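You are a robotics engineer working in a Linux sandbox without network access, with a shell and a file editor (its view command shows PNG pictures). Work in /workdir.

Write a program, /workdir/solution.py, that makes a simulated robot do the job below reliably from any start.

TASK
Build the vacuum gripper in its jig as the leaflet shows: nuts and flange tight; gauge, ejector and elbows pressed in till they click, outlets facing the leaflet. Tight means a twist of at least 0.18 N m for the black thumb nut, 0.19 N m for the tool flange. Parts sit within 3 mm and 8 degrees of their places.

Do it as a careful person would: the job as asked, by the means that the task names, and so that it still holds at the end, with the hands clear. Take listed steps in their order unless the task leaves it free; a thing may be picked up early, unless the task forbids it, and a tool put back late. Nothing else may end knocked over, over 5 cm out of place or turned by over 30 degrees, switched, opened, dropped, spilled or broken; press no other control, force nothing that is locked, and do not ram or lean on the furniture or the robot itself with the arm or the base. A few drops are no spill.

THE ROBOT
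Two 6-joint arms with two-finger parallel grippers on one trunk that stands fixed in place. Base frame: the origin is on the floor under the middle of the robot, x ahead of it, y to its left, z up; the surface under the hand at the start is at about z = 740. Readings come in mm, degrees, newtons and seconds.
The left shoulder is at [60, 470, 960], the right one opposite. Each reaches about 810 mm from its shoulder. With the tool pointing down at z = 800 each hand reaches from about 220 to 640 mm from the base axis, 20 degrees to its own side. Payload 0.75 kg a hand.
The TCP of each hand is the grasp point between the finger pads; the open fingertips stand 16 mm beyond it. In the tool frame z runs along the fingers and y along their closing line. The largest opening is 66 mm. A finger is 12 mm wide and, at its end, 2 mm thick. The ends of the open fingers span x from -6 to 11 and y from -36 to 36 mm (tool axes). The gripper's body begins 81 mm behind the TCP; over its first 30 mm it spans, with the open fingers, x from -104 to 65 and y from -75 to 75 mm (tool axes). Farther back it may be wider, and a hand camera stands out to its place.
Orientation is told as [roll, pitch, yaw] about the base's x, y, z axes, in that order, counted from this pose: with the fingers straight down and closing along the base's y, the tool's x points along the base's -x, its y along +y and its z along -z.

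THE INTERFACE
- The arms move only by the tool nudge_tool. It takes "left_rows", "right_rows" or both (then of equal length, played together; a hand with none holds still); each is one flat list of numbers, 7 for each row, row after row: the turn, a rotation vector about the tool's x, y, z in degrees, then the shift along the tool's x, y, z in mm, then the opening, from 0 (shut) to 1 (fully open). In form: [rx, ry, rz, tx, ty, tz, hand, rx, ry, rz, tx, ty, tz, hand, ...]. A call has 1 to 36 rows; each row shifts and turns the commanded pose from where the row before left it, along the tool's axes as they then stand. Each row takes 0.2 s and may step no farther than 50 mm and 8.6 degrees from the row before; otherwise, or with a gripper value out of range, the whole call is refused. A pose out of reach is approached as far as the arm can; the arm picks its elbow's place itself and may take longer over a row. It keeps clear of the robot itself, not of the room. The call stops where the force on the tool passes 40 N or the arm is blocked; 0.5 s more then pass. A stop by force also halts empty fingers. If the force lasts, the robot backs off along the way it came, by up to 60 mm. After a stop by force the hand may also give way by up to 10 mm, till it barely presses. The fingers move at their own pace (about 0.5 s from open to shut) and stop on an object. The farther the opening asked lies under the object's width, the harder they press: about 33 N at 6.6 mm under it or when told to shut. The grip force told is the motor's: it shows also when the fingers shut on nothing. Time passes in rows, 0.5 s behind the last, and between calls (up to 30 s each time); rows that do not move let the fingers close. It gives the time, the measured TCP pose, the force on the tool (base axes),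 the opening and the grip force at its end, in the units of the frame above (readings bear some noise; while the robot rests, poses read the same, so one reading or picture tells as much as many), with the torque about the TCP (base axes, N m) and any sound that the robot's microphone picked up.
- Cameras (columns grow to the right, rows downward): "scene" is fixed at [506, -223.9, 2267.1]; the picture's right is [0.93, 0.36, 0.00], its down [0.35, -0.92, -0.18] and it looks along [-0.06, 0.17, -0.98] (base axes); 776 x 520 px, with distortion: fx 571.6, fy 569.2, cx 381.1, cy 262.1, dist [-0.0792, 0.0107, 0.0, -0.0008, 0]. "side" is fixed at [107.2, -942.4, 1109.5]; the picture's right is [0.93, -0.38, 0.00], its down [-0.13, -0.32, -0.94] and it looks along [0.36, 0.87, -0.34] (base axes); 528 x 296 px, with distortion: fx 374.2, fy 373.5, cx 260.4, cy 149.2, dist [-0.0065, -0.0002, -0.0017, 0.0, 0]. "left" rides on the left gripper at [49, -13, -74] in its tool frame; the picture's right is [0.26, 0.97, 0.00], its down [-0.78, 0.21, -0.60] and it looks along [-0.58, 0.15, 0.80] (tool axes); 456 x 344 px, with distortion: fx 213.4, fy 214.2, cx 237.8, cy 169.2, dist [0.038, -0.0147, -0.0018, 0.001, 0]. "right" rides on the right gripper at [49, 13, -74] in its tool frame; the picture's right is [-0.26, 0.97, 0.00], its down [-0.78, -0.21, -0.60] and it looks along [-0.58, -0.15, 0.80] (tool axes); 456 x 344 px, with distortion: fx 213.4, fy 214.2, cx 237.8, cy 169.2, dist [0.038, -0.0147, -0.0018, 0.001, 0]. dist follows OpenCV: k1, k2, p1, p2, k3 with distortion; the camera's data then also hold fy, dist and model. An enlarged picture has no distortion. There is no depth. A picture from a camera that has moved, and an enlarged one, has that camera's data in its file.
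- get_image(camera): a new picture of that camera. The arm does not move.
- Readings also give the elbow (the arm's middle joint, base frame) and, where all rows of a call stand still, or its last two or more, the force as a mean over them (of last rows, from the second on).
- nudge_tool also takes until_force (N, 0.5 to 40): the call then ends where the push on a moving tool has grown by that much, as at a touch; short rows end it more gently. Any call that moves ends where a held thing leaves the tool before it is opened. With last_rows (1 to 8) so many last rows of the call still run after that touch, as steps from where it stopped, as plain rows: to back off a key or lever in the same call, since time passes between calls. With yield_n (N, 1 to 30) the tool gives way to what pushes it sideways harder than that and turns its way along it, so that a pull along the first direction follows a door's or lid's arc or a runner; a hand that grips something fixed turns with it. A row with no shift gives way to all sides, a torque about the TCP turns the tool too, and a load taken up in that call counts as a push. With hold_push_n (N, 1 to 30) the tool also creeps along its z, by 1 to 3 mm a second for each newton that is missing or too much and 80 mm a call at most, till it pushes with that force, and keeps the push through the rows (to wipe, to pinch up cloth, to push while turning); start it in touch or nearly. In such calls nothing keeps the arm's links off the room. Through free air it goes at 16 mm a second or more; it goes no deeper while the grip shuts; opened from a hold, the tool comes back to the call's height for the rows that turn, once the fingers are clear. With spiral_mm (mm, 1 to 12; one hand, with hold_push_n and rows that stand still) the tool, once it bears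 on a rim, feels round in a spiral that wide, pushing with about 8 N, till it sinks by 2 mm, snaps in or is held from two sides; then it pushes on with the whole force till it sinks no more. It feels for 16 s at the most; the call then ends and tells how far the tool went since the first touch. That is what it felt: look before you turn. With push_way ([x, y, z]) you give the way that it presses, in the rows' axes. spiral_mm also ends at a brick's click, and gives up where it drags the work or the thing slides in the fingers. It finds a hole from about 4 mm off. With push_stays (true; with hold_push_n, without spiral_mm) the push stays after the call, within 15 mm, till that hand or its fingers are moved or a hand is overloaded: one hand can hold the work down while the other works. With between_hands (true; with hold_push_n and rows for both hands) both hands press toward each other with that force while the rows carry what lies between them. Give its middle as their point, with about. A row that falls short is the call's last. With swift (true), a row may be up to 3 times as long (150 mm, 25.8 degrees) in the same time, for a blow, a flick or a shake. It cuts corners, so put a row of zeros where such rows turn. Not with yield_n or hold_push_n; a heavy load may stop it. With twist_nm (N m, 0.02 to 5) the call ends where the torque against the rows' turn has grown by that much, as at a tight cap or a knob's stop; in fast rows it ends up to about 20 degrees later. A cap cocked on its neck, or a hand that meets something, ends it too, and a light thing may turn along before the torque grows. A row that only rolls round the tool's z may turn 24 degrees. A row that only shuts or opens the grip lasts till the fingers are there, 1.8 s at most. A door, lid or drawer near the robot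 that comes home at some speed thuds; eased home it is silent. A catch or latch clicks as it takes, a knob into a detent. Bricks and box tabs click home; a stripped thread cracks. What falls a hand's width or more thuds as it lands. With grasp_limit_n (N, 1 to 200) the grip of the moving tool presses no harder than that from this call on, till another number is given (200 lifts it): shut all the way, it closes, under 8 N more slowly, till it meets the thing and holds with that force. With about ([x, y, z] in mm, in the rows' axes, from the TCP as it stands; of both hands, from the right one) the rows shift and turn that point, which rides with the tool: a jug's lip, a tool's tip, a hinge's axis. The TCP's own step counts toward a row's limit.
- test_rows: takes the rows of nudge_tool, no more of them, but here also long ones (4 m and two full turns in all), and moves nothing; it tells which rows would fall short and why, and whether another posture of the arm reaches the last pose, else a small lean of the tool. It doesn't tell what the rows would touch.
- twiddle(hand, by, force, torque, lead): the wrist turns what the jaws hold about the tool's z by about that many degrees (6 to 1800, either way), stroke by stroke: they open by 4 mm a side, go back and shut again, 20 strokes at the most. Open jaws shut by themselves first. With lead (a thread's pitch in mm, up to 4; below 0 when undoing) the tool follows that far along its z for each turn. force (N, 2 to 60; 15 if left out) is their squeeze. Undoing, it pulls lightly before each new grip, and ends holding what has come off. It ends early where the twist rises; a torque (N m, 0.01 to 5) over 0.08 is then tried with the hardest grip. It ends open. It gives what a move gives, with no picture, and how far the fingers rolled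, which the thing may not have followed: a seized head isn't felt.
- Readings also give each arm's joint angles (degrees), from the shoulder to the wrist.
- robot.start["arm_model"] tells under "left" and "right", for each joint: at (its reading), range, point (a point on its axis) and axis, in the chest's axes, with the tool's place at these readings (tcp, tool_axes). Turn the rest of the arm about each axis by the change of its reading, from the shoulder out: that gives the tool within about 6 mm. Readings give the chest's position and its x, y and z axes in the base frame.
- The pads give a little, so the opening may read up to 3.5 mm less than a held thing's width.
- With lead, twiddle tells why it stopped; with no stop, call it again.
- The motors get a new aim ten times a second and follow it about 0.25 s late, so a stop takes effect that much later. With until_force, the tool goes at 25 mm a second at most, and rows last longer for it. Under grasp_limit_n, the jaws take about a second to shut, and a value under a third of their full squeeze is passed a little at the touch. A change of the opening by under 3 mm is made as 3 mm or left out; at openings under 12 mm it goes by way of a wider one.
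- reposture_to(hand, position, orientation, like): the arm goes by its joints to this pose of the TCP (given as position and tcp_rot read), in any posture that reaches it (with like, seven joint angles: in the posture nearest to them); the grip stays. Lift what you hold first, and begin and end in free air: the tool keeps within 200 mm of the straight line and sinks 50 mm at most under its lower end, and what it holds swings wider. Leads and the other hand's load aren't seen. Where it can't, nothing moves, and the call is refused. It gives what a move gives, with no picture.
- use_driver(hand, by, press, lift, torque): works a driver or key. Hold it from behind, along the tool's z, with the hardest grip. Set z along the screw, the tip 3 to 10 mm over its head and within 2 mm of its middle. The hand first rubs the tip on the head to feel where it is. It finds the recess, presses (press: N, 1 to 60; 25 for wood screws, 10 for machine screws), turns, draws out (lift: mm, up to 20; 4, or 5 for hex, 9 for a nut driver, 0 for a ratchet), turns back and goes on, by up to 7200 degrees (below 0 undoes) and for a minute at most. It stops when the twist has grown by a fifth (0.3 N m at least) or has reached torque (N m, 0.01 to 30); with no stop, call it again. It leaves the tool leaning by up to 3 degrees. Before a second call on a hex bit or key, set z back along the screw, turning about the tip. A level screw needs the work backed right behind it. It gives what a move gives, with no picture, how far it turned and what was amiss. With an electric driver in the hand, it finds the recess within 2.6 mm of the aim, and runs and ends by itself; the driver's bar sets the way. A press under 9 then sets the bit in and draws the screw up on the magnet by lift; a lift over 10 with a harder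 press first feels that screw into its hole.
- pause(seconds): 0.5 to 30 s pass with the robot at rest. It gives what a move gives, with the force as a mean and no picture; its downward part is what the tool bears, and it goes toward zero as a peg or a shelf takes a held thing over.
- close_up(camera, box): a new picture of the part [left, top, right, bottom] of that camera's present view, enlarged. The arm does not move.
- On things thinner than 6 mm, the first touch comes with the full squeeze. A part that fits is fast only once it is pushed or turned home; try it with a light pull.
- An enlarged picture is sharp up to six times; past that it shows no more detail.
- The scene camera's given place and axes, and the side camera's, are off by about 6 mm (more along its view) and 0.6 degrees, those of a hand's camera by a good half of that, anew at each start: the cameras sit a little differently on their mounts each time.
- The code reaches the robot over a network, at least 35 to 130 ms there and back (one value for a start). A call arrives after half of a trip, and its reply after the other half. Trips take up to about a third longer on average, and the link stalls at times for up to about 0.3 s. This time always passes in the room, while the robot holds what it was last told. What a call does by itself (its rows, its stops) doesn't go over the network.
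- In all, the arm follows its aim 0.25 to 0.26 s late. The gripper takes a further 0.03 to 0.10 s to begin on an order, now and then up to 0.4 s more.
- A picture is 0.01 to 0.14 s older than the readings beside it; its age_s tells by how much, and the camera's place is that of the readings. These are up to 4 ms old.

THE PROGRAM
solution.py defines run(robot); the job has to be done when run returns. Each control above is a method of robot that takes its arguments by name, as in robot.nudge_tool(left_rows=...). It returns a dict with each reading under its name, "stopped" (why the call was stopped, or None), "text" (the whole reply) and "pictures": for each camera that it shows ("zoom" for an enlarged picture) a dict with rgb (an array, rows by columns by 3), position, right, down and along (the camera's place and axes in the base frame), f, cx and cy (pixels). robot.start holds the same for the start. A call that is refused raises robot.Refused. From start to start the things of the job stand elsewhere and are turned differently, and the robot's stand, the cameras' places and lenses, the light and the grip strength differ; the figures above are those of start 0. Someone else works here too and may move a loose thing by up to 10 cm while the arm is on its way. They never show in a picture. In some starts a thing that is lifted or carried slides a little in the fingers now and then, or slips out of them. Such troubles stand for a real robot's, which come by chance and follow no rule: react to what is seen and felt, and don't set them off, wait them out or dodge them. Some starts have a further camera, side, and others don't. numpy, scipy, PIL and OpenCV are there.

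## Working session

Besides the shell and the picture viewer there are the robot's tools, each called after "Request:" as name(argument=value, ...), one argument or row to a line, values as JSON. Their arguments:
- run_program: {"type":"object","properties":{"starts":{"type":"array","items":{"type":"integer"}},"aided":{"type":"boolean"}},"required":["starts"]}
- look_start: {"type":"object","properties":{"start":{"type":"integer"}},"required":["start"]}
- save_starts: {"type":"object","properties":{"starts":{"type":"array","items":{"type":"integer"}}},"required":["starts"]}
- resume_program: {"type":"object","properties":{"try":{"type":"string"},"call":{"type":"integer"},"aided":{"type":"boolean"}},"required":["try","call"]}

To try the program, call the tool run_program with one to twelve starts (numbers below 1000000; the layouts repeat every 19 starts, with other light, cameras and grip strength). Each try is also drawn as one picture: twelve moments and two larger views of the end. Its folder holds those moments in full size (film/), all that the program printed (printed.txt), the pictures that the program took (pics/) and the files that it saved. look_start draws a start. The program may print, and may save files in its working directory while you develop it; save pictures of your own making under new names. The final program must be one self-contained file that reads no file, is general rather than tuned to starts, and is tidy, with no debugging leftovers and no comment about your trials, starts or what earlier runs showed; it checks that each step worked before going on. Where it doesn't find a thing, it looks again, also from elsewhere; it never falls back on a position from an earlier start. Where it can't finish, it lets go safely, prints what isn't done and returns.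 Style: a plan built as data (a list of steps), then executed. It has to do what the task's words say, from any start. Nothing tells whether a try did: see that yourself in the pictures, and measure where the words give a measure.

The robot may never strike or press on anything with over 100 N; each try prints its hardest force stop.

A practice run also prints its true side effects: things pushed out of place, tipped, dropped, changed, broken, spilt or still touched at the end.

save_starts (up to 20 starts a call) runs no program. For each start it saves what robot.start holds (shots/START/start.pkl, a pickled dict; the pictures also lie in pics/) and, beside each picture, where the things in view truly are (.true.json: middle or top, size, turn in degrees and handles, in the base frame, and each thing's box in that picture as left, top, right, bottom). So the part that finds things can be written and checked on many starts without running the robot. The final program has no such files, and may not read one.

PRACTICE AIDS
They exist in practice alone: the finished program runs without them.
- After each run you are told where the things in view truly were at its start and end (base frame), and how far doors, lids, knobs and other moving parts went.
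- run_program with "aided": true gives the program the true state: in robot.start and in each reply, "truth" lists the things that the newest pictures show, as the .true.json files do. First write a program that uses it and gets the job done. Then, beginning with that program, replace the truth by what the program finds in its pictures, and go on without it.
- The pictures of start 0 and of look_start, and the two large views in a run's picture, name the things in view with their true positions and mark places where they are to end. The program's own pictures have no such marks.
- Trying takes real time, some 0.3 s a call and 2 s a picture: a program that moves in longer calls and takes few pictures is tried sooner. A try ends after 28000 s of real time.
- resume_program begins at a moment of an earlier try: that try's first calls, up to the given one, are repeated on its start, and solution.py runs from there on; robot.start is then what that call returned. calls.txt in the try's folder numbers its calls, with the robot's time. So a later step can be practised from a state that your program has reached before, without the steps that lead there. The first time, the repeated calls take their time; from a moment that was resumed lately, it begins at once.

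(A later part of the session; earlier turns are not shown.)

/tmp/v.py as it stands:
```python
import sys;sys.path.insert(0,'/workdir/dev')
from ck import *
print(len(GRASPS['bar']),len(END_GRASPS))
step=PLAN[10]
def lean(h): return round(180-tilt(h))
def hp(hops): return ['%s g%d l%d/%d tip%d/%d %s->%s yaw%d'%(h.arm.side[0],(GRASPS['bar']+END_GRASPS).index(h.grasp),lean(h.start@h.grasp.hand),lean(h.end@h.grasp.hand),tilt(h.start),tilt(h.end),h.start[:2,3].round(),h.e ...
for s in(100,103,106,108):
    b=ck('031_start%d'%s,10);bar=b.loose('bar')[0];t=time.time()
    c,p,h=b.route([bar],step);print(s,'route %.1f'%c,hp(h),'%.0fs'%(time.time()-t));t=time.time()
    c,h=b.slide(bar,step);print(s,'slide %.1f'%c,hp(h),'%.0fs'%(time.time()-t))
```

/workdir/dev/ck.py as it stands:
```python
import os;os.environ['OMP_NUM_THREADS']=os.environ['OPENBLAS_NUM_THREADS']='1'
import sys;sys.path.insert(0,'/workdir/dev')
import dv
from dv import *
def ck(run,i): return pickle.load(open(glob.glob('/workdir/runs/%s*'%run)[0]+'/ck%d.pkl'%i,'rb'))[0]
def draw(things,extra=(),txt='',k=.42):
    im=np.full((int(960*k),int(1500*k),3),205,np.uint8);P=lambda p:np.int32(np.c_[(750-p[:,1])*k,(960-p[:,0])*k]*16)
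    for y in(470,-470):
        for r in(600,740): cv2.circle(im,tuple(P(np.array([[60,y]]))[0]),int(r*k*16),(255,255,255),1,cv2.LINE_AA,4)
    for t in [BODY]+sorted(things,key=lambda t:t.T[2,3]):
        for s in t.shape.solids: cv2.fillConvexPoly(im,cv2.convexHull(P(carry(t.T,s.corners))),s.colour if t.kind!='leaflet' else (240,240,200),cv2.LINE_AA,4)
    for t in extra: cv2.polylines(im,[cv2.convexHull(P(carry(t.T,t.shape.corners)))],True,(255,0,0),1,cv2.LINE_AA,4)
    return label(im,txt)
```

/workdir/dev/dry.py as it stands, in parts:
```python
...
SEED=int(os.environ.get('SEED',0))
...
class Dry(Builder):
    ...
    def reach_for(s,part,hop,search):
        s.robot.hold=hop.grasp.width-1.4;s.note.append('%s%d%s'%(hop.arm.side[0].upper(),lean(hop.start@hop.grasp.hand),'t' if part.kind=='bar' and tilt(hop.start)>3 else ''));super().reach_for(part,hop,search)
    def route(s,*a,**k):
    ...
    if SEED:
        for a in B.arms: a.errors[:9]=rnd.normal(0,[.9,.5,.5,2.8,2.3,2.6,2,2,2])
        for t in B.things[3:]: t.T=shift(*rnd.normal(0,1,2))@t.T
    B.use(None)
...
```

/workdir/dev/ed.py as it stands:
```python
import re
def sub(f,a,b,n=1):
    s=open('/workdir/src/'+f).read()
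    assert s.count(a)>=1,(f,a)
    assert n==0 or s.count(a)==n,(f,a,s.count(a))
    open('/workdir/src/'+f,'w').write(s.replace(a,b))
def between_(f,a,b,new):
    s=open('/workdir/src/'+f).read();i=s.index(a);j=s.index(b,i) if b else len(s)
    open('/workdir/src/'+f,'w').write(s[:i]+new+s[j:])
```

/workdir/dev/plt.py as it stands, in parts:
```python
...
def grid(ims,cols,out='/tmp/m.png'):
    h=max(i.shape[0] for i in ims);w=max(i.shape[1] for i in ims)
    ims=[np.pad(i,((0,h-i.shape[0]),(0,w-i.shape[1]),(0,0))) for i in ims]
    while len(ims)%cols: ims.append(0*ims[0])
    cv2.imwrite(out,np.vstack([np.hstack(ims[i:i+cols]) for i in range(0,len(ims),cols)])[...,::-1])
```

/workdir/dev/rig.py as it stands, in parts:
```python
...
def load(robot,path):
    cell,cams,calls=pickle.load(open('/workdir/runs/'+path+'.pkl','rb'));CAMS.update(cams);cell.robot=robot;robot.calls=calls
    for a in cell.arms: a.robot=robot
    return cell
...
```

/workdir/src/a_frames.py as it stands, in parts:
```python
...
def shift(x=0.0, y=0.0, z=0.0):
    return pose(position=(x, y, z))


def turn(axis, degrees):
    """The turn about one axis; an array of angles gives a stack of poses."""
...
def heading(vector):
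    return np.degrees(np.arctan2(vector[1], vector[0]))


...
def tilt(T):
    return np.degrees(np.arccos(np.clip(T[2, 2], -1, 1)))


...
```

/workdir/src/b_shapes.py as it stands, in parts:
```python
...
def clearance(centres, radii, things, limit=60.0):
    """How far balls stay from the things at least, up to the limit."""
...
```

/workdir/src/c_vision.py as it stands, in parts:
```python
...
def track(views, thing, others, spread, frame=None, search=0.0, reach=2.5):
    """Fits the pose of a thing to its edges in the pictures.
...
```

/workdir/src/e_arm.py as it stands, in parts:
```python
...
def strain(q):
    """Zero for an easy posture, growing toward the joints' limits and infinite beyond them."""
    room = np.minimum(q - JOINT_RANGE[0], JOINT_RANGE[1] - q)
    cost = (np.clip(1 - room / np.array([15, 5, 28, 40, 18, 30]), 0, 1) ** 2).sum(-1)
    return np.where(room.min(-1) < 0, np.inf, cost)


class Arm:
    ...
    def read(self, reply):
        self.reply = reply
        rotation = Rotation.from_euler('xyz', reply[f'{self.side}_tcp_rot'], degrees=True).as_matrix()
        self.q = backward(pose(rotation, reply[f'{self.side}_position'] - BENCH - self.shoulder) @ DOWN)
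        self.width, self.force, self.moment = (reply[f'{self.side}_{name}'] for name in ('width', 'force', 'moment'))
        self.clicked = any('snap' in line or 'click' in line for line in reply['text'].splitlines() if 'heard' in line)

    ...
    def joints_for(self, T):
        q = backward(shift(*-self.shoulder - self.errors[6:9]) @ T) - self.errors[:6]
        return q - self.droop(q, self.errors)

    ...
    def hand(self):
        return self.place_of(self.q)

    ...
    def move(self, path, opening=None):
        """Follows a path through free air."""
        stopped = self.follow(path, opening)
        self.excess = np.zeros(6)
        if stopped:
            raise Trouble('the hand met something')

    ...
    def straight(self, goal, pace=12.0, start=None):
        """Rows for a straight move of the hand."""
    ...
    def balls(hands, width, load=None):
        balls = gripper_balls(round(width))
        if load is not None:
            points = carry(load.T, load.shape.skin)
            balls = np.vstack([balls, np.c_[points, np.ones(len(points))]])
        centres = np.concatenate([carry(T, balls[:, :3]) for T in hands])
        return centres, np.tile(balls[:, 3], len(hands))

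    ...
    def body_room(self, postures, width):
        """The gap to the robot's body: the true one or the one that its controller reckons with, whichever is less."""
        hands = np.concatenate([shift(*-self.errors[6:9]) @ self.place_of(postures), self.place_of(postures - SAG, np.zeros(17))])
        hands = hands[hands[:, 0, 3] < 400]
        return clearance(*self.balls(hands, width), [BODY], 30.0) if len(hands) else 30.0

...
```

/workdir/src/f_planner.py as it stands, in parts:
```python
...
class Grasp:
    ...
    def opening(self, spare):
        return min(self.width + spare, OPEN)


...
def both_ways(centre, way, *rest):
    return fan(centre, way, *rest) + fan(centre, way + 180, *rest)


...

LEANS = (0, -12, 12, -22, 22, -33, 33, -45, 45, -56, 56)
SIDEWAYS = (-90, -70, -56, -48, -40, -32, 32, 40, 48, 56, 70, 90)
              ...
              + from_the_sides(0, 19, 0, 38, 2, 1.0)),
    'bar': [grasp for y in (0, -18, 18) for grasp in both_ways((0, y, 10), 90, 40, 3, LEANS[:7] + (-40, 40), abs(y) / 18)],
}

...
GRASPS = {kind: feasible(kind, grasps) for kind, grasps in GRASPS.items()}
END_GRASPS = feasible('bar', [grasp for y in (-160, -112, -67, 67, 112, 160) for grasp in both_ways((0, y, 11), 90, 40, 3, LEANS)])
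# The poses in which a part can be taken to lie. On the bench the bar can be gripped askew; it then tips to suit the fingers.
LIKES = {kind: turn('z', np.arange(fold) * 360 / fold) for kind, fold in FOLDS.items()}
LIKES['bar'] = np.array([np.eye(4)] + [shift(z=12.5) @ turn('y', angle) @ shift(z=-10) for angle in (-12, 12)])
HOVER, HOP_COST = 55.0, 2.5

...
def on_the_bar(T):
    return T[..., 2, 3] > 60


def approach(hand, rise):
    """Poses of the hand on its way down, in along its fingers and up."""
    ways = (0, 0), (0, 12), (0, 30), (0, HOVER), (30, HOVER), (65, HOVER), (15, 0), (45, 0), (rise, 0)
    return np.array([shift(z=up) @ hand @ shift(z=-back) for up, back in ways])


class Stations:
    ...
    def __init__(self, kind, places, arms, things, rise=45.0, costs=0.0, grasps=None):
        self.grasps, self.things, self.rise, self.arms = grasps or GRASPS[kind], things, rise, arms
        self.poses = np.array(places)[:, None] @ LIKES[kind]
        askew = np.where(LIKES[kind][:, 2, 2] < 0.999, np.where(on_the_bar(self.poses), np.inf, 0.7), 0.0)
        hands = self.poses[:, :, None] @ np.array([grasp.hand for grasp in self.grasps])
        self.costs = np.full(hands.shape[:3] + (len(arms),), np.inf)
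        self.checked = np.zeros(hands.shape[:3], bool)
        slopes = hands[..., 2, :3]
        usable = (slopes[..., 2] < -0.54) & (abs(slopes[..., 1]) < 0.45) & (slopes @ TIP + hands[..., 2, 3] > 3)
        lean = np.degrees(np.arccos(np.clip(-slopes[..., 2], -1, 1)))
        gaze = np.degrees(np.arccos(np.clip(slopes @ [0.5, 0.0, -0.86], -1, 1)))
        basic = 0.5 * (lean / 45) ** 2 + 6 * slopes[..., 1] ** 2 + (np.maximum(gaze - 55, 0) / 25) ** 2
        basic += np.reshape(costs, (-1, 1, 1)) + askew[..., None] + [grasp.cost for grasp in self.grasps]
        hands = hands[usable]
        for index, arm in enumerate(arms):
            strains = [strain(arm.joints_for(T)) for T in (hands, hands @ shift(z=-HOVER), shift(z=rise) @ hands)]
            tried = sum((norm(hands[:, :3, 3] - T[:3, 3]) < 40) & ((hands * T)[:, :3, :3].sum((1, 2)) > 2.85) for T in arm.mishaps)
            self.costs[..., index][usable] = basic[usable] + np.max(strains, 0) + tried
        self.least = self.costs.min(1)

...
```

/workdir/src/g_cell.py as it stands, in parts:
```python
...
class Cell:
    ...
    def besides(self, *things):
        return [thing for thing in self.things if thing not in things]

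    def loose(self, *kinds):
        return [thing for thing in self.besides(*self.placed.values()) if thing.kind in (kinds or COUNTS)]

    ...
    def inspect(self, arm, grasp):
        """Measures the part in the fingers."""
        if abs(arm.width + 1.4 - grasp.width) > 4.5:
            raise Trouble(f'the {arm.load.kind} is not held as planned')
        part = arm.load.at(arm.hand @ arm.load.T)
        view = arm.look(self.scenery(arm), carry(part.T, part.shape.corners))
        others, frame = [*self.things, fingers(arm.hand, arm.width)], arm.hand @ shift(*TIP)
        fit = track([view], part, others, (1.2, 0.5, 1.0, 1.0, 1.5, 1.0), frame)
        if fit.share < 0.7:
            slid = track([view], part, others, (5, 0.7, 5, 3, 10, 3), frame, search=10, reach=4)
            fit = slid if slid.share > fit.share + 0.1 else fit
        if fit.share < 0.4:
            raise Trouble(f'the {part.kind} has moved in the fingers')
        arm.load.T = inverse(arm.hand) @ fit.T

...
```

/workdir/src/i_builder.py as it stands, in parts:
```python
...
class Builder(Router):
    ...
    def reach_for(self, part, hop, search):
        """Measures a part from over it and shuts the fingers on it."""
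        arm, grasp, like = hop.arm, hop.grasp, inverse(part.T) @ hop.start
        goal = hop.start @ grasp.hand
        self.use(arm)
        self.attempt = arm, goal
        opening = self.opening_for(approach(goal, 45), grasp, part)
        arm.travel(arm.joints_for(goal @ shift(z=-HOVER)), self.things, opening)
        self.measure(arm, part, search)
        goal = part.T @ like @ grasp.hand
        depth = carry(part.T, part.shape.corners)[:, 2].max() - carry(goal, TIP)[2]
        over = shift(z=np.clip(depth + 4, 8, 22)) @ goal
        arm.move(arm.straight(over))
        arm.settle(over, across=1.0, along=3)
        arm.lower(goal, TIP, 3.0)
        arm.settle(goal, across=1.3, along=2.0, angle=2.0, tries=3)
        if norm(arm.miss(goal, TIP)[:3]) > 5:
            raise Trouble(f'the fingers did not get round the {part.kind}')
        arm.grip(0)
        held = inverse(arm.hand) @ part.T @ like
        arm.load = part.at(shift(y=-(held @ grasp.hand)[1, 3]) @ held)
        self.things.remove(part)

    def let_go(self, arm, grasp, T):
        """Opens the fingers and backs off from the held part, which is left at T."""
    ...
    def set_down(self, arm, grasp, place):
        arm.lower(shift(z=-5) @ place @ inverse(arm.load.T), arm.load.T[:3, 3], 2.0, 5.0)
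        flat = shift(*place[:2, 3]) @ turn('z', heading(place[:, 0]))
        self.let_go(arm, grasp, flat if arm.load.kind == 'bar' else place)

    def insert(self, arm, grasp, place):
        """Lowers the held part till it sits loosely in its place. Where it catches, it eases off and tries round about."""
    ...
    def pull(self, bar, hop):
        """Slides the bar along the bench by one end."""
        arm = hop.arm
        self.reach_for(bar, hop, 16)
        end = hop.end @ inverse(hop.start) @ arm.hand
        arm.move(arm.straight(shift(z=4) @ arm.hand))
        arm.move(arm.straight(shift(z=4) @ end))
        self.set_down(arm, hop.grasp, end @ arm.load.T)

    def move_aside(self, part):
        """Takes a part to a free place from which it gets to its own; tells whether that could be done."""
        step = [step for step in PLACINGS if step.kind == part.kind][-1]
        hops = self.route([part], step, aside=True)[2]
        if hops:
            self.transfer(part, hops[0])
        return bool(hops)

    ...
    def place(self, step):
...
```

```bash
cd /workdir; cat runs/032_start100/out.txt | cut -c1-200; cat dev/sh.py; python3 dev/sh.py 032_start100: 0-5; cat /tmp/d0.txt
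```

```text
STEP 10 place the bar at +0 mm  call 431 t 0 real 433 cpu 1
  hop c431 bar left g0 lean 12/0 from [451. 150.   3.] to [383. 143.  68.] yaw 0
    #0 measure bar 1.00 n257 [-0.6 -0.4  0.6  0.1  0.  -0. ]
    lower c440 n5 reach_for left 0.3 [ 1.1 -0.  -0.3 -0.2 -0.1  0.1] F[-7.9  5.7  3.1] M[-0.04 -0.01  0.01] w53.8
    #1 inspect bar 0.68 n267 [-1.   0.2 -3.6 -0.  -1.5 -0.4]
    #2 inspect bar 0.89 n266 [-0.4 -0.1 -4.1  0.1 -8.6 -0.5]
    held [-1.9 -0.3 -3.9  0.5  8.5 -0.2] w41.2
    #3 inspect bar 0.97 n265 [-0.1 -0.  -0.1 -0.   0.5  0. ]
    held [-2.1 -0.3 -4.   0.5  9.  -0.1] w41.2
    #4 locate work 0.00 n0 [0. 0. 0. 0. 0. 0.]
    lower c471 n19 insert left 2.9 [-1.1  0.4 -2.9  0.3 -0.1 -0. ] F[-3.5  2.3 11. ] M[0.22 0.26 0.01] w41.2
    #5 locate work 0.87 n38 [ 0.2 -1.2  1.   0.1 -0.5  0. ]
    #6 examine bar 1.00 n240 [ 0.8  0.7 -0.2 -0.3  0.9  0.3]
END call 476 t 580 real 498
import sys,glob,cv2;sys.path.insert(0,'/workdir/dev')
from plt import grid
ims=[]
for a in sys.argv[1:]:
    if not a.replace('-','').isdigit(): d=glob.glob('/workdir/runs/%s*'%a.rstrip(':'))[0];continue
    for n in range(int(a.split('-')[0]),int(a.split('-')[-1])+1): ims.append(cv2.imread('%s/ov/%d.jpg'%(d,n))[...,::-1])
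n=len(ims);w=456 if n<=9 else 340
grid([cv2.resize(i,(w,w*344//456),interpolation=cv2.INTER_AREA) for i in ims],min(n,3 if n<=9 else 4),'/tmp/sh.png')
5 TROUBLE place the gauge at +90 mm no clear way [ 0.2L22 bring
5 hops 24 calls 813 cpu 59 m:[ej 10.3R22>614,-427] ba[1.4L12t] fl[0.0L0] ga[0.2L22 ej[6.3R34>369,59P][0.0L0] el[5.9L22>515,204][1.8L34] el[10.0R0>573,-296][6.4R34>369,-27P][0.1R0](21s) s:
8 hops 25 calls 859 cpu 28 m:[ej 11.8R17>633,-461][el 10.8R18>616,-294] ba[0.8L12] fl[0.0L0] ga[8.2R0>250,-19][1.2L34] ej[7.6R34>420,-78P][1.2R12] el[5.1R0>259,-20][1.8L34] el[6.4R34>420,-78P][0.1R0] s:
11 hops 23 calls 839 cpu 25 m:[el 12.4R3>602,-362][el 11.3R25>378,-92] ba pull-249R12t[1.6R25t] fl[1.1R22] ga[7.9R0>345,56][1.2L34] ej[6.7R34>469,-176P][0.2R0] el[1.8L34] el[6.5R34>469,-176P][0.1R0] s:
13 hops 26 calls 915 cpu 15 m:[el 12.2R8>349,-341] ba pull199L12t[1.3L33] fl[0.6R33] ga[2.5R45] ej[10.7R22>338,11][7.2R42>519,-177P][0.3R22] el[5.1R0>377,8][1.8L34] el[6.8R34>519,-177P][0.3R0] s:
16 hops 24 calls 826 cpu 62 m: ba[0.1L0] fl[0.3R22] ga[2.0R45] ej[11.0R33>636,-360][6.5R34>420,-125P][0.2R0] el[6.8R22>259,24][1.8L34] el[15.3R23>245,-77][6.4R34>420,-125P][0.1R0](34s) s:
6 hops 23 calls 816 cpu 17 m: ba[2.2L25t] fl[0.2R22] ga[1.2R33] ej[7.9R34>469,-177P][0.2R0] el[5.3R0>338,16][2.1L34] el[9.7R0>346,-47][6.5R34>469,-177P][0.1R12] s:
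9 hops 22 calls 806 cpu 15 m: ba pull199L12[0.1L12] fl[1.1R45] ga[0.2L22] ej[7.6R34>470,-127P][1.0R12] el[5.1R0>338,16][1.8L34] el[7.4R34>470,-127P][0.1R0] s:
15 hops 24 calls 833 cpu 42 m: ba[0.0L35t] fl[1.1R45] ga[0.3L22] ej[8.9R34>469,-76P][2.2R32] el[5.2R0>334,-109][1.8L34] el[10.6R0>309,-77][7.3R34>469,-76P][0.9R0](26s) s:
1 hops 24 calls 833 cpu 26 m:[el 11.8R20>634,-317] ba[1.2L33] fl[0.1R12] ga[0.2R22] ej[9.6R0>242,-33][6.3R34>419,-139P][0.0R0] el[5.2R0>259,-65][1.8L34] el[5.4R0>259,-69][1.8R34] s:
2 hops 24 calls 829 cpu 26 m:[el 11.8R22>381,-431] ba[0.8L33] fl[0.3R22] ga[2.2R45] ej[6.5R34>420,-127P][0.2R0] el[5.1R0>259,24][1.8L34] el[9.9R0>241,-132][6.4R34>420,-127P][0.1R0] s:
3 hops 25 calls 852 cpu 52 m: ba[0.5L22] fl[0.6L33] ga[4.7R12>262,90][0.0L0] ej[9.9L0>593,250][6.5L34>419,277P][0.2L12] el[5.1R0>259,-20][1.8L34] el[11.4R12>605,-251][6.4R34>420,-76P][0.1R0](31s) s:
4 hops 24 calls 818 cpu 46 m:[el 11.5R5>241,-177] ba[1.4L25t] fl[0.3R22] ga[0.1L12] ej[5.3R0>261,67][1.8R34] el[5.1R0>259,24][1.8L34] el[10.4R0>241,-132][6.5R34>420,-126P][0.1R0](27s) s:
7 TROUBLE place the elbow at -177 mm no hand can take the elbow to its place  <module>
7 hops 20 calls 719 cpu 29 m: ba[2.3L35t] fl[0.3R22] ga[2.1R45] ej[6.9R34>419,-126P][0.2R0] el[6.0R0>259,-65][1.8L34] el s:
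10 hops 23 calls 808 cpu 54 m:[ej 11.1R22>614,-382] ba[0.6L22] fl[0.1R12] ga[0.4R22] ej[6.3R34>370,-89P][0.0R0] el[6.3R22>534,-12][2.0L34] el[15.5R23>598,-372][6.4R34>370,-176P][0.1R0](21s) s:
12 hops 24 calls 824 cpu 45 m: ba[1.2L33] fl[0.3R22] ga[2.1R45] ej[10.0R0>242,56][6.6R34>420,-127P][0.2R0] el[5.1R0>259,-65][1.8L34] el[10.4R12>277,-167][6.4R34>420,-127P][0.1R0](20s) s:
14 hops 23 calls 798 cpu 21 m: ba[0.8L33] fl[0.3R22] ga[2.1R45] ej[10.2R0>242,56][6.6R34>419,-127P][0.2R12] el[5.1R0>259,-65][1.8L34] el[6.4R34>419,-127P][0.1R0] s:
```

View /tmp/sh.png

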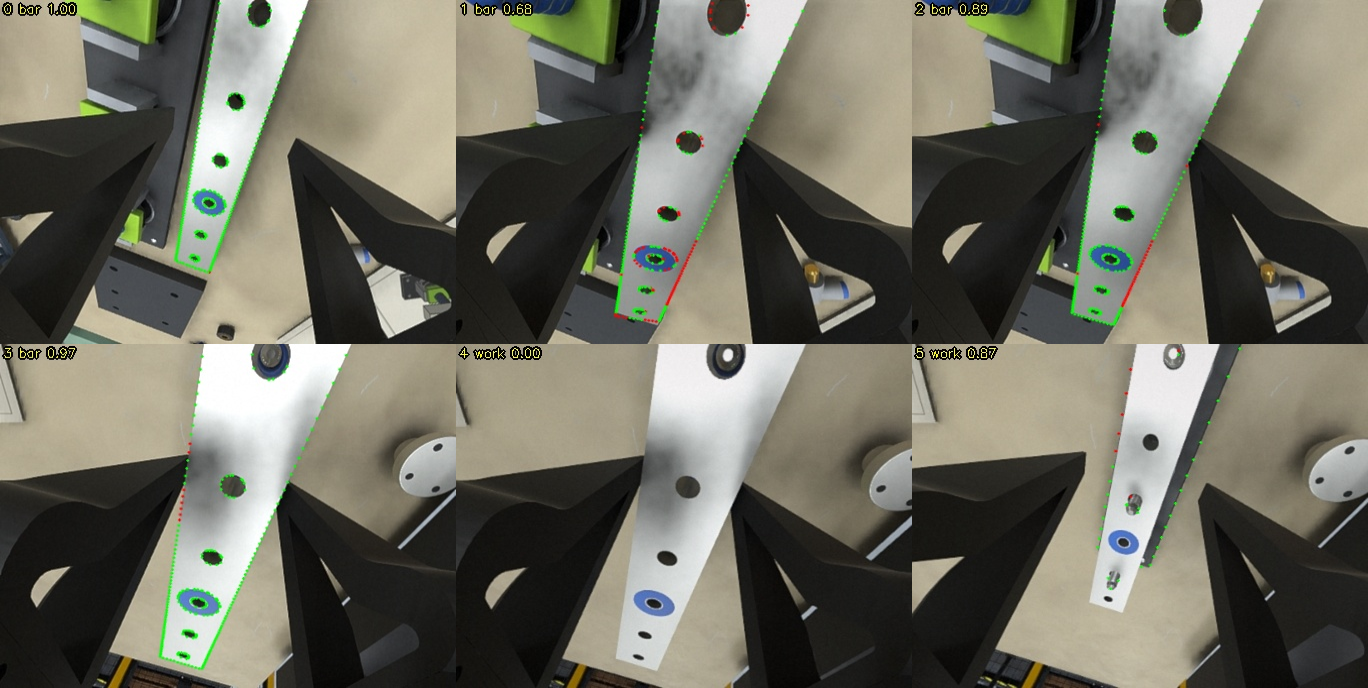

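```bash
cd /workdir; cat > /tmp/e1.py <<'E'
import sys;sys.path.insert(0,'/workdir/dev')
from ed import *
sub('f_planner.py',"""    'bar': [grasp for y in (0, -18, 18) for grasp in both_ways((0, y, 10), 90, 40, 3, LEANS[:7] + (-40, 40), abs(y) / 18)],
""","""    'bar': across_the_bar(0, 0.0) + across_the_bar(-18, 1.0) + across_the_bar(18, 1.0),
""")
sub('f_planner.py',"""LEANS = (0, -12""","""def across_the_bar(y, cost):
    \"\"\"Grasps across the bar: square on, or askew to reach farther or keep off a neighbour.\"\"\"
    leans = LEANS[:7] + (-40, 40)
    askew = [both_ways((0, y, 0), 90, 42, 3, leans, cost + 0.7, shift(z=12.5) @ turn('y', angle)) for angle in (-12, 12)]
    return sum(askew, both_ways((0, y, 10), 90, 40, 3, leans, cost))


LEANS = (0, -12""")
sub('f_planner.py',"for grasp in both_ways((0, y, 11), 90, 40, 3, LEANS)])","for grasp in across_the_bar(y, 0.0)])")
between_('f_planner.py',"# The poses in which a part can be taken","HOVER, HOP_COST","")
sub('f_planner.py',"""        self.poses = np.array(places)[:, None] @ LIKES[kind]
        askew = np.where(LIKES[kind][:, 2, 2] < 0.999, np.where(on_the_bar(self.poses), np.inf, 0.7), 0.0)
""","""        self.poses = np.array(places)[:, None] @ turn('z', np.arange(FOLDS[kind]) * 360 / FOLDS[kind])
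""")
sub('f_planner.py',"askew[..., None] + ","")
sub('i_builder.py',"""        flat = shift(*place[:2, 3]) @ turn('z', heading(place[:, 0]))
        self.let_go(arm, grasp, flat if arm.load.kind == 'bar' else place)
""","""        self.let_go(arm, grasp, place)
""")
sub('i_builder.py',"""        arm, grasp, like = hop.arm, hop.grasp, inverse(part.T) @ hop.start
        goal = hop.start @ grasp.hand
""","""        arm, grasp, part.T = hop.arm, hop.grasp, hop.start
        goal = part.T @ grasp.hand
""")
sub('i_builder.py',"part.T @ like @ grasp.hand","part.T @ grasp.hand")
sub('i_builder.py',"inverse(arm.hand) @ part.T @ like","inverse(arm.hand) @ part.T")
between_('i_builder.py',"        end = hop.end @ inverse(hop.start) @ arm.hand","    def move_aside",'''        way = hop.end @ inverse(hop.start)
        arm.move(arm.straight(shift(z=4) @ arm.hand))
        arm.move(arm.straight(way @ arm.hand))
        self.set_down(arm, hop.grasp, way @ bar.T)

''')
sub('g_cell.py',"""        fit = track([view], part, others, (1.2, 0.5, 1.0, 1.0, 1.5, 1.0), frame)
        if fit.share < 0.7:""","""        fit = track([view], part, others, (1.2, 0.5, 1.0, 3.0 if part.kind == 'bar' else 1.0, 1.5, 1.0), frame)
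        if fit.share < 0.75:""")
E
python3 /tmp/e1.py; sed -i 's/tilt(hop.start)>3/hop.grasp.width>41/' dev/dry.py; sed -i 's/tilt(h.start),tilt(h.end)/h.grasp.width,h.grasp.cost*10/' /tmp/v.py; python3 /tmp/v.py; tail -3 /tmp/d0.txt
```

```text
144 300
100 route 2.4 ['l g24 l12/12 tip42/7 [453. 151.]->[383. 143.] yaw0'] 0s
100 slide inf [] 0s
103 route 0.0 ['l g0 l0/0 tip40/0 [244.  71.]->[399.  94.] yaw0'] 0s
103 slide 2.6 ['l g195 l0/0 tip40/0 [244.  71.]->[244. 121.] yaw179'] 0s
106 route inf [] 1s
106 slide 9.5 ['r g376 l12/12 tip42/7 [ 649. -136.]->[ 666. -486.] yaw-177'] 17s
108 route inf [] 1s
108 slide 7.2 ['l g410 l12/12 tip42/7 [642. 101.]->[651. 351.] yaw-2'] 2s
14 hops 23 calls 798 cpu 21 m: ba[0.8L33] fl[0.3R22] ga[2.1R45] ej[10.2R0>242,56][6.6R34>419,-127P][0.2R12] el[5.1R0>259,-65][1.8L34] el[6.4R34>419,-127P][0.1R0] s:
17 TROUBLE place the ejector at -90 mm no hand can take the ejector to its place [el 9.9R20>509,-71] <module>
17 hops 22 calls 786 cpu 79 m:[el 17.4R20>249,-421] ba[0.2R22] fl[0.1R12] ga[0.1R12] ej[el 9.9R20>509,-71](21s) el[6.7R22>494,-19][2.2L42](23s) el[6.4R34>370,-227P][0.1R12] s:
```

```bash
cd /workdir; python3 - <<'E'
s=open('/workdir/dev/dry.py').read()
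s=s.replace("""            for a in B.arms:
                if a.load: B.things""","""            r_=B.robot;B.robot=None;B.__class__=Builder
            for a in B.arms: a.robot=None
            pickle.dump((B,step),open('/tmp/tr_%d_%d_%d.pkl'%(SEED,L,PLAN.index(step)),'wb'));B.robot=r_;B.__class__=Dry
            for a in B.arms: a.robot=r_
            for a in B.arms:
                if a.load: B.things""")
open('/workdir/dev/dry.py','w').write(s)
E
pkill -f dry.py; SEED=1 SHORT=1 python3 dev/dry.py 5 7 > /tmp/d0.txt 2>&1 & SEED=1 SHORT=1 python3 dev/dry.py 17 > /tmp/d1.txt 2>&1; wait; cat /tmp/d0.txt /tmp/d1.txt | cut -c1-250; ls /tmp/tr_*
cat > /tmp/v.py <<'E'
import sys;sys.path.insert(0,'/workdir/dev')
from ck import *
ims=[]
for f in sys.argv[1:]:
    b,step=pickle.load(open(f,'rb'));ims.append(draw(b.things,txt=f+' '+str(step)))
grid(ims,2,'/tmp/v.png')
E
python3 /tmp/v.py /tmp/tr_*
```

```text
5 TROUBLE place the gauge at +90 mm no clear way [ 0.2L22 bring
5 hops 24 calls 814 cpu 43 m:[ej 10.3R22>614,-427] ba[2.5L12t] fl[0.0L0] ga[0.2L22 ej[6.3R34>369,59P][0.0L0] el[5.9L22>515,204][1.8L34] el[10.0R0>573,-296][6.4R34>369,-27P][0.1R0](19s) s:
7 TROUBLE place the elbow at -177 mm no hand can take the elbow to its place  <module>
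7 hops 20 calls 740 cpu 34 m: ba pull149L12[0.2L12] fl[0.3R22] ga[2.1R45] ej[6.9R34>419,-126P][0.2R0] el[6.0R0>259,-65][1.8L34] el s:
17 TROUBLE place the ejector at -90 mm no hand can take the ejector to its place [el 9.9R20>509,-71] <module>
17 hops 22 calls 786 cpu 75 m:[el 17.3R20>249,-421] ba[0.2R22] fl[0.1R12] ga[0.1R12] ej[el 9.9R20>509,-71](20s) el[6.6R22>494,-19][2.2L42](21s) el[6.4R34>370,-227P][0.1R12] s:
/tmp/tr_1_17_23.pkl
/tmp/tr_1_5_21.pkl
/tmp/tr_1_7_27.pkl
```

View /tmp/v.png

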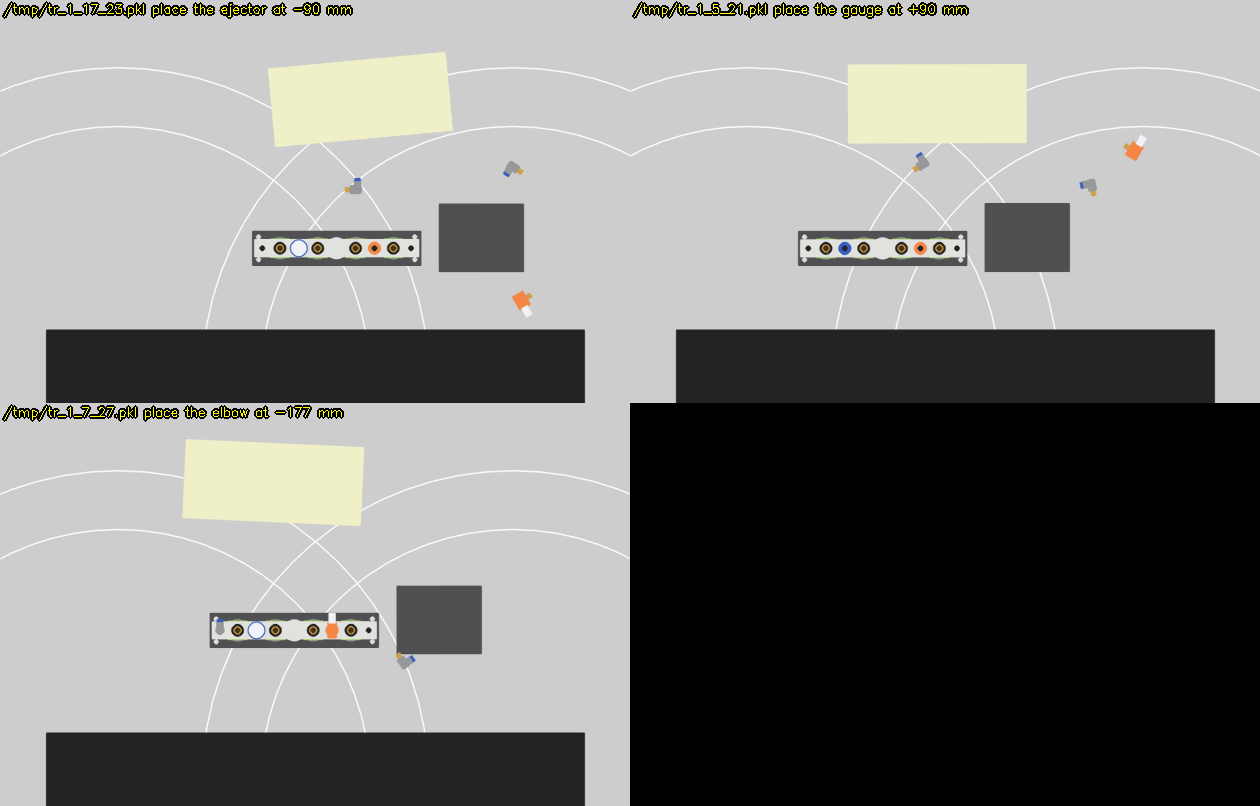

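```bash
cd /workdir; cat > dev/why.py <<'E'
from ck import *
def why(b,T,things,rise,grasps):
    out=[]
    for gi,g in enumerate(grasps):
        h=T@g.hand
        if h[2,2]>-.54 or abs(h[2,1])>.45: continue
        for a in b.arms:
            st=[float(strain(a.joints_for(x))) for x in (h,h@shift(z=-HOVER),shift(z=rise)@h)]
            if a.joints_for(h)[2]<0: continue
            hands=approach(h,rise);c,r=Arm.balls(hands,g.opening(7))
            gp=min((clearance(c,r,[t],14.),t.kind) for t in things)
            out.append('g%d%s l%d st%s %s%.0f floor%.1f body%.0f q%s'%(gi,a.side[0],180-tilt(h),np.round(st,1),gp[1][:3],gp[0],(c[:,2]-r).min(),a.body_room(a.joints_for(hands),g.opening(7)),a.joints_for(h).round()))
    return out
E
cat > /tmp/d.py <<'E'
import sys;sys.path.insert(0,'/workdir/dev')
from why import *
for f in('/tmp/tr_1_17_23.pkl','/tmp/tr_1_7_27.pkl'):
    b,step=pickle.load(open(f,'rb'));p=b.loose(step.kind)[0];print(f,p.T.round(2)[:3])
    w=why(b,p.T,b.besides(p),45,GRASPS[p.kind]);print(len(w),*[x for x in w if 'inf' not in x.split('st[')[1][:4]][:30],sep='\n ')
E
python3 /tmp/d.py
```

```text
/tmp/tr_1_17_23.pkl [[  -0.86   -0.     -0.51  258.66]
 [  -0.51    0.      0.86 -512.63]
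 [   0.      1.     -0.      9.8 ]]
29
 g45r l50 st[1.8 inf inf] bar14 floor4.1 body-48 q[  51.   43.  148.  -79.   47. -164.]
 g49r l0 st[1.4 0.6 0.6] bar14 floor6.9 body-4 q[ -9.  17. 146.  -0.  17.  52.]
 g51r l44 st[0. 0. 0.] hol6 floor-8.0 body17 q[-32.  43. 120.  22.  61.  10.]
 g52r l0 st[1.5 0.6 0.7] bar14 floor6.9 body-4 q[  -7.   17.  146.   -0.   16. -126.]
 g56r l50 st[0.9 0.8 inf] bar14 floor-21.6 body-72 q[ 52.  44. 148. -78.  46.  17.]
 g69r l45 st[0. 0. 0.] hol-24 floor-8.0 body30 q[ 11.  45. 112. -15.  67.  -7.]
 g82r l0 st[1.8 0.8 0.8] bar14 floor6.9 body-9 q[-13.  16. 149.  -0.  15. 139.]
/tmp/tr_1_7_27.pkl [[   0.55   -0.     -0.83  363.42]
 [  -0.83   -0.     -0.55 -195.58]
 [  -0.      1.     -0.      8.94]]
66
 g30r l0 st[0. 0. 0.] hol-0 floor7.0 body30 q[ 42.  38. 102.   1.  44.  12.]
 g42r l0 st[0. 0. 0.] hol-2 floor6.0 body30 q[ 40.  38. 103.   1.  43. 101.]
 g43r l12 st[0. 0. 0.] hol-2 floor5.2 body30 q[ 34.  38. 103.  20.  44.  79.]
 g44r l22 st[0. 0. 0.] hol-3 floor4.6 body30 q[ 28.  40. 103.  34.  48.  63.]
 g45r l33 st[0. 0. 0.] hol-3 floor4.1 body30 q[ 23.  44. 101.  45.  55.  49.]
 g46r l45 st[0. 0. 0.] hol-25 floor-8.9 body30 q[18. 49. 98. 53. 64. 39.]
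 g47r l0 st[0. 0. 0.] hol-1 floor6.0 body30 q[ 41.  38. 102.   1.  43. -78.]
 g48r l12 st[0. 0. 0.] hol-2 floor5.1 body30 q[  34.   38.  103.   20.   44. -100.]
 g49r l22 st[0. 0. 0.] hol-2 floor4.5 body30 q[  29.   40.  103.   34.   48. -116.]
 g50r l33 st[0. 0. 0.] hol-3 floor3.9 body30 q[  23.   43.  101.   45.   55. -130.]
 g51r l45 st[0. 0. 0.] hol-5 floor3.4 body30 q[  18.   48.   99.   53.   64. -140.]
 g62r l44 st[0.1 inf 0.2] bar-38 floor-8.9 body30 q[ 40.  70.  50.   6. 107.  10.]
 g67r l23 st[0. 0. 0.] hol-6 floor0.8 body30 q[ 33.  47.  87.  24.  64. -13.]
 g68r l29 st[0. 0. 0.] hol-8 floor0.2 body30 q[ 33.  53.  77.  20.  77. -10.]
 g69r l37 st[0. 0. 0.] bar-17 floor-0.3 body30 q[34. 61. 65. 18. 91. -8.]
 g70r l48 st[0.1 1.2 0.2] bar-27 floor-9.6 body30 q[ 35.  71.  51.  16. 107.  -6.]
 g74r l19 st[0. 0. 0.] nut-12 floor1.6 body30 q[ 53.  44.  93. -24.  55.  41.]
 g75r l23 st[0. 0. 0.] hol1 floor0.7 body30 q[ 55.  39. 104. -39.  42.  55.]
 g76r l23 st[0. 0. 0.] bar-20 floor0.8 body30 q[ 51.  50.  82. -16.  70.  33.]
 g77r l29 st[0. 0. 0.] hol2 floor0.1 body30 q[ 57.  37. 112. -61.  34.  78.]
 g78r l29 st[0. 0. 0.] bar-28 floor0.2 body30 q[ 49.  56.  72. -11.  82.  29.]
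 g79r l37 st[0.  0.1 0. ] bar-32 floor-0.3 body30 q[48. 64. 60. -8. 96. 27.]
 g80r l48 st[0.3 inf 0.5] bar-44 floor-9.6 body30 q[ 46.  73.  46.  -5. 112.  25.]
 g81r l19 st[0.  0.  0.1] bar-0 floor1.6 body29 q[  53.   43.   95.  -24.   55. -139.]
 g82r l23 st[0.2 0.2 0.2] bar-11 floor0.7 body30 q[  51.   49.   83.  -16.   69. -147.]
 g83r l23 st[0. 0. 0.] hol1 floor0.8 body14 q[  55.   39.  105.  -39.   42. -124.]
 g84r l29 st[0.3 0.3 0.3] bar-18 floor0.1 body30 q[  50.   55.   73.  -11.   82. -151.]
 g85r l29 st[0. 0. 0.] hol2 floor0.2 body-0 q[  57.   37.  113.  -63.   34. -100.]
 g86r l37 st[0.4 0.5 0.4] bar-26 floor-0.5 body30 q[  48.   63.   62.   -8.   96. -153.]
 g87r l48 st[0.6 inf 0.9] bar-29 floor-0.9 body30 q[  46.   72.   48.   -4.  111. -155.]
```

```bash
cd /workdir; cat > /tmp/d.py <<'E'
import sys;sys.path.insert(0,'/workdir/dev')
from why import *
for k in('elbow','ejector'):
    print(k,len(GRASPS[k]))
    print(' '.join('%d:w%d(%d,%d,%d)'%(i,g.width,*(g.hand[:3,2]*10).round()) for i,g in enumerate(GRASPS[k])))
b,step=pickle.load(open('/tmp/tr_1_7_27.pkl','rb'));p=b.loose(step.kind)[0]
w=why(b,p.T,b.besides(p),45,GRASPS[p.kind][:42]);print(*w,sep='\n ')
E
python3 /tmp/d.py
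```

```text
elbow 150
0:w18(0,0,-10) 1:w18(2,0,-10) 2:w18(-2,0,-10) 3:w18(4,0,-9) 4:w18(-4,0,-9) 5:w18(5,0,-8) 6:w18(7,0,-7) 7:w18(-7,0,-7) 8:w18(8,0,-6) 9:w18(-8,0,-6) 10:w18(0,0,-10) 11:w18(-2,0,-10) 12:w18(2,0,-10) 13:w18(-4,0,-9) 14:w18(4,0,-9) 15:w18(-5,0,-8) 16:w18(-7,0,-7) 17:w18(7,0,-7) 18:w18(-8,0,-6) 19:w18(8,0,-6) 20:w35(0,10,0) 21:w35(0,9,-3) 22:w35(0,8,-6) 23:w35(0,7,-7) 24:w35(0,6,-8) 25:w35(0,-5,-8) 26:w35(0,-6,-8) 27:w35(0,-7,-7) 28:w35(0,-8,-6) 29:w35(0,-9,-3) 30:w35(0,-10,0) 31:w35(0,-10,0) 32:w35(0,-9,-3) 33:w35(0,-8,-6) 34:w35(0,-7,-7) 35:w35(0,-6,-8) 36:w35(0,5,-8) 37:w35(0,6,-8) 38:w35(0,7,-7) 39:w35(0,8,-6) 40:w35(0,9,-3) 41:w35(0,10,0) 42:w15(0,-10,0) 43:w15(-2,-10,0) 44:w15(-4,-9,0) 45:w15(-5,-8,0) 46:w15(-7,-7,0) 47:w15(0,-10,0) 48:w15(-2,-10,0) 49:w15(-4,-9,0) 50:w15(-5,-8,0) 51:w15(-7,-7,0) 52:w15(0,10,0) 53:w15(-2,10,0) 54:w15(-4,9,0) 55:w15(-5,8,0) 56:w15(-7,7,0) 57:w15(0,10,0) 58:w15(-2,10,0) 59:w15(-4,9,0) 60:w15(-5,8,0) 61:w15(-7,7,0) 62:w18(0,-7,7) 63:w18(0,-10,2) 64:w18(0,-9,4) 65:w18(0,-8,5) 66:w18(0,-7,7) 67:w18(-3,-9,2) 68:w18(-3,-9,4) 69:w18(-3,-8,5) 70:w18(-2,-7,7) 71:w18(-3,-9,4) 72:w18(-3,-8,5) 73:w18(-2,-7,7) 74:w18(3,-9,0) 75:w18(3,-9,-2) 76:w18(3,-9,2) 77:w18(3,-9,-4) 78:w18(3,-9,4) 79:w18(3,-8,5) 80:w18(2,-7,7) 81:w18(3,-9,0) 82:w18(3,-9,2) 83:w18(3,-9,-2) 84:w18(3,-9,4) 85:w18(3,-9,-4) 86:w18(3,-8,5) 87:w18(2,-7,7) 88:w18(0,10,2) 89:w18(0,9,4) 90:w18(0,8,5) 91:w18(0,7,7) 92:w18(0,7,7) 93:w18(3,9,0) 94:w18(3,9,2) 95:w18(3,9,-2) 96:w18(3,9,4) 97:w18(3,9,-4) 98:w18(3,8,5) 99:w18(2,7,7) 100:w18(3,9,0) 101:w18(3,9,-2) 102:w18(3,9,2) 103:w18(3,9,-4) 104:w18(3,9,4) 105:w18(3,8,5) 106:w18(2,7,7) 107:w18(-3,9,4) 108:w18(-3,8,5) 109:w18(-2,7,7) 110:w18(-3,9,2) 111:w18(-3,9,4) 112:w18(-3,8,5) 113:w18(-2,7,7) 114:w38(0,-10,0) 115:w38(2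,-10,0) 116:w38(-2,-10,0) 117:w38(4,-9,0) 118:w38(-4,-9,0) 119:w38(5,-8,0) 120:w38(-5,-8,0) 121:w38(7,-7,0) 122:w38(-7,-7,0) 123:w38(0,-10,0) 124:w38(-2,-10,0) 125:w38(2,-10,0) 126:w38(-4,-9,0) 127:w38(4,-9,0) 128:w38(-5,-8,0) 129:w38(5,-8,0) 130:w38(-7,-7,0) 131:w38(7,-7,0) 132:w38(0,10,0) 133:w38(2,10,0) 134:w38(-2,10,0) 135:w38(4,9,0) 136:w38(-4,9,0) 137:w38(5,8,0) 138:w38(-5,8,0) 139:w38(7,7,0) 140:w38(-7,7,0) 141:w38(0,10,0) 142:w38(-2,10,0) 143:w38(2,10,0) 144:w38(-4,9,0) 145:w38(4,9,0) 146:w38(-5,8,0) 147:w38(5,8,0) 148:w38(-7,7,0) 149:w38(7,7,0)
ejector 100
0:w20(0,0,-10) 1:w20(2,0,-10) 2:w20(-2,0,-10) 3:w20(4,0,-9) 4:w20(-4,0,-9) 5:w20(5,0,-8) 6:w20(-5,0,-8) 7:w20(7,0,-7) 8:w20(-7,0,-7) 9:w20(8,0,-6) 10:w20(-8,0,-6) 11:w20(7,0,7) 12:w20(8,0,6) 13:w20(10,0,0) 14:w20(9,0,-3) 15:w20(-9,0,-3) 16:w20(-10,0,0) 17:w20(-8,0,6) 18:w20(-7,0,7) 19:w20(0,0,-10) 20:w20(-2,0,-10) 21:w20(2,0,-10) 22:w20(-4,0,-9) 23:w20(4,0,-9) 24:w20(-5,0,-8) 25:w20(5,0,-8) 26:w20(-7,0,-7) 27:w20(7,0,-7) 28:w20(-8,0,-6) 29:w20(8,0,-6) 30:w20(-7,0,7) 31:w20(-8,0,6) 32:w20(-10,0,0) 33:w20(-9,0,-3) 34:w20(9,0,-3) 35:w20(10,0,0) 36:w20(8,0,6) 37:w20(7,0,7) 38:w58(0,10,0) 39:w58(0,9,-3) 40:w58(0,8,-6) 41:w58(0,7,-7) 42:w58(0,6,-8) 43:w58(0,5,-8) 44:w58(0,-5,-8) 45:w58(0,-6,-8) 46:w58(0,-7,-7) 47:w58(0,-8,-6) 48:w58(0,-9,-3) 49:w58(0,-10,0) 50:w58(0,7,7) 51:w58(0,-7,7) 52:w58(0,-10,0) 53:w58(0,-9,-3) 54:w58(0,-8,-6) 55:w58(0,-7,-7) 56:w58(0,-6,-8) 57:w58(0,-5,-8) 58:w58(0,5,-8) 59:w58(0,6,-8) 60:w58(0,7,-7) 61:w58(0,8,-6) 62:w58(0,9,-3) 63:w58(0,10,0) 64:w58(0,-7,7) 65:w58(0,7,7) 66:w28(4,-9,0) 67:w28(5,-8,0) 68:w28(7,-7,0) 69:w28(7,-7,0) 70:w28(4,9,0) 71:w28(5,8,0) 72:w28(7,7,0) 73:w28(7,7,0) 74:w28(-7,-7,0) 75:w28(-4,-9,0) 76:w28(-5,-8,0) 77:w28(-7,-7,0) 78:w28(-7,7,0) 79:w28(-4,9,0) 80:w28(-5,8,0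) 81:w28(-7,7,0) 82:w14(0,-10,0) 83:w14(-2,-10,0) 84:w14(-4,-9,0) 85:w14(-5,-8,0) 86:w14(-7,-7,0) 87:w14(-2,-10,0) 88:w14(-4,-9,0) 89:w14(-5,-8,0) 90:w14(-7,-7,0) 91:w14(0,10,0) 92:w14(-2,10,0) 93:w14(-4,9,0) 94:w14(-5,8,0) 95:w14(-7,7,0) 96:w14(-2,10,0) 97:w14(-4,9,0) 98:w14(-5,8,0) 99:w14(-7,7,0)
g26r l50 st[inf inf inf] hol5 floor3.9 body2 q[  48.   40.  135. -164.   51.  183.]
 g27r l42 st[inf inf inf] hol5 floor4.2 body19 q[  47.   35.  132. -162.   36.  180.]
 g28r l34 st[inf inf inf] hol4 floor4.6 body30 q[  46.   32.  128. -156.   21.  171.]
 g29r l20 st[inf 0.3 0.3] hol3 floor5.5 body30 q[ 44.  32. 118. -20.  14.  35.]
 g30r l0 st[0. 0. 0.] hol-0 floor7.0 body30 q[ 42.  38. 102.   1.  44.  12.]
 g31r l0 st[inf inf inf] hol1 floor7.0 body30 q[  42.   37.  103.    1.   43. -168.]
 g32r l20 st[inf 0.7 0.8] hol3 floor5.7 body11 q[  44.   32.  119.  -23.   13. -143.]
 g33r l34 st[inf inf inf] hol4 floor4.9 body-13 q[  46.   33.  129. -157.   22.   -7.]
 g34r l42 st[inf inf inf] hol4 floor-0.1 body-22 q[  47.   36.  133. -163.   37.    0.]
 g35r l50 st[inf inf inf] hol5 floor-21.8 body-27 q[  48.   41.  135. -164.   53.    4.]
```

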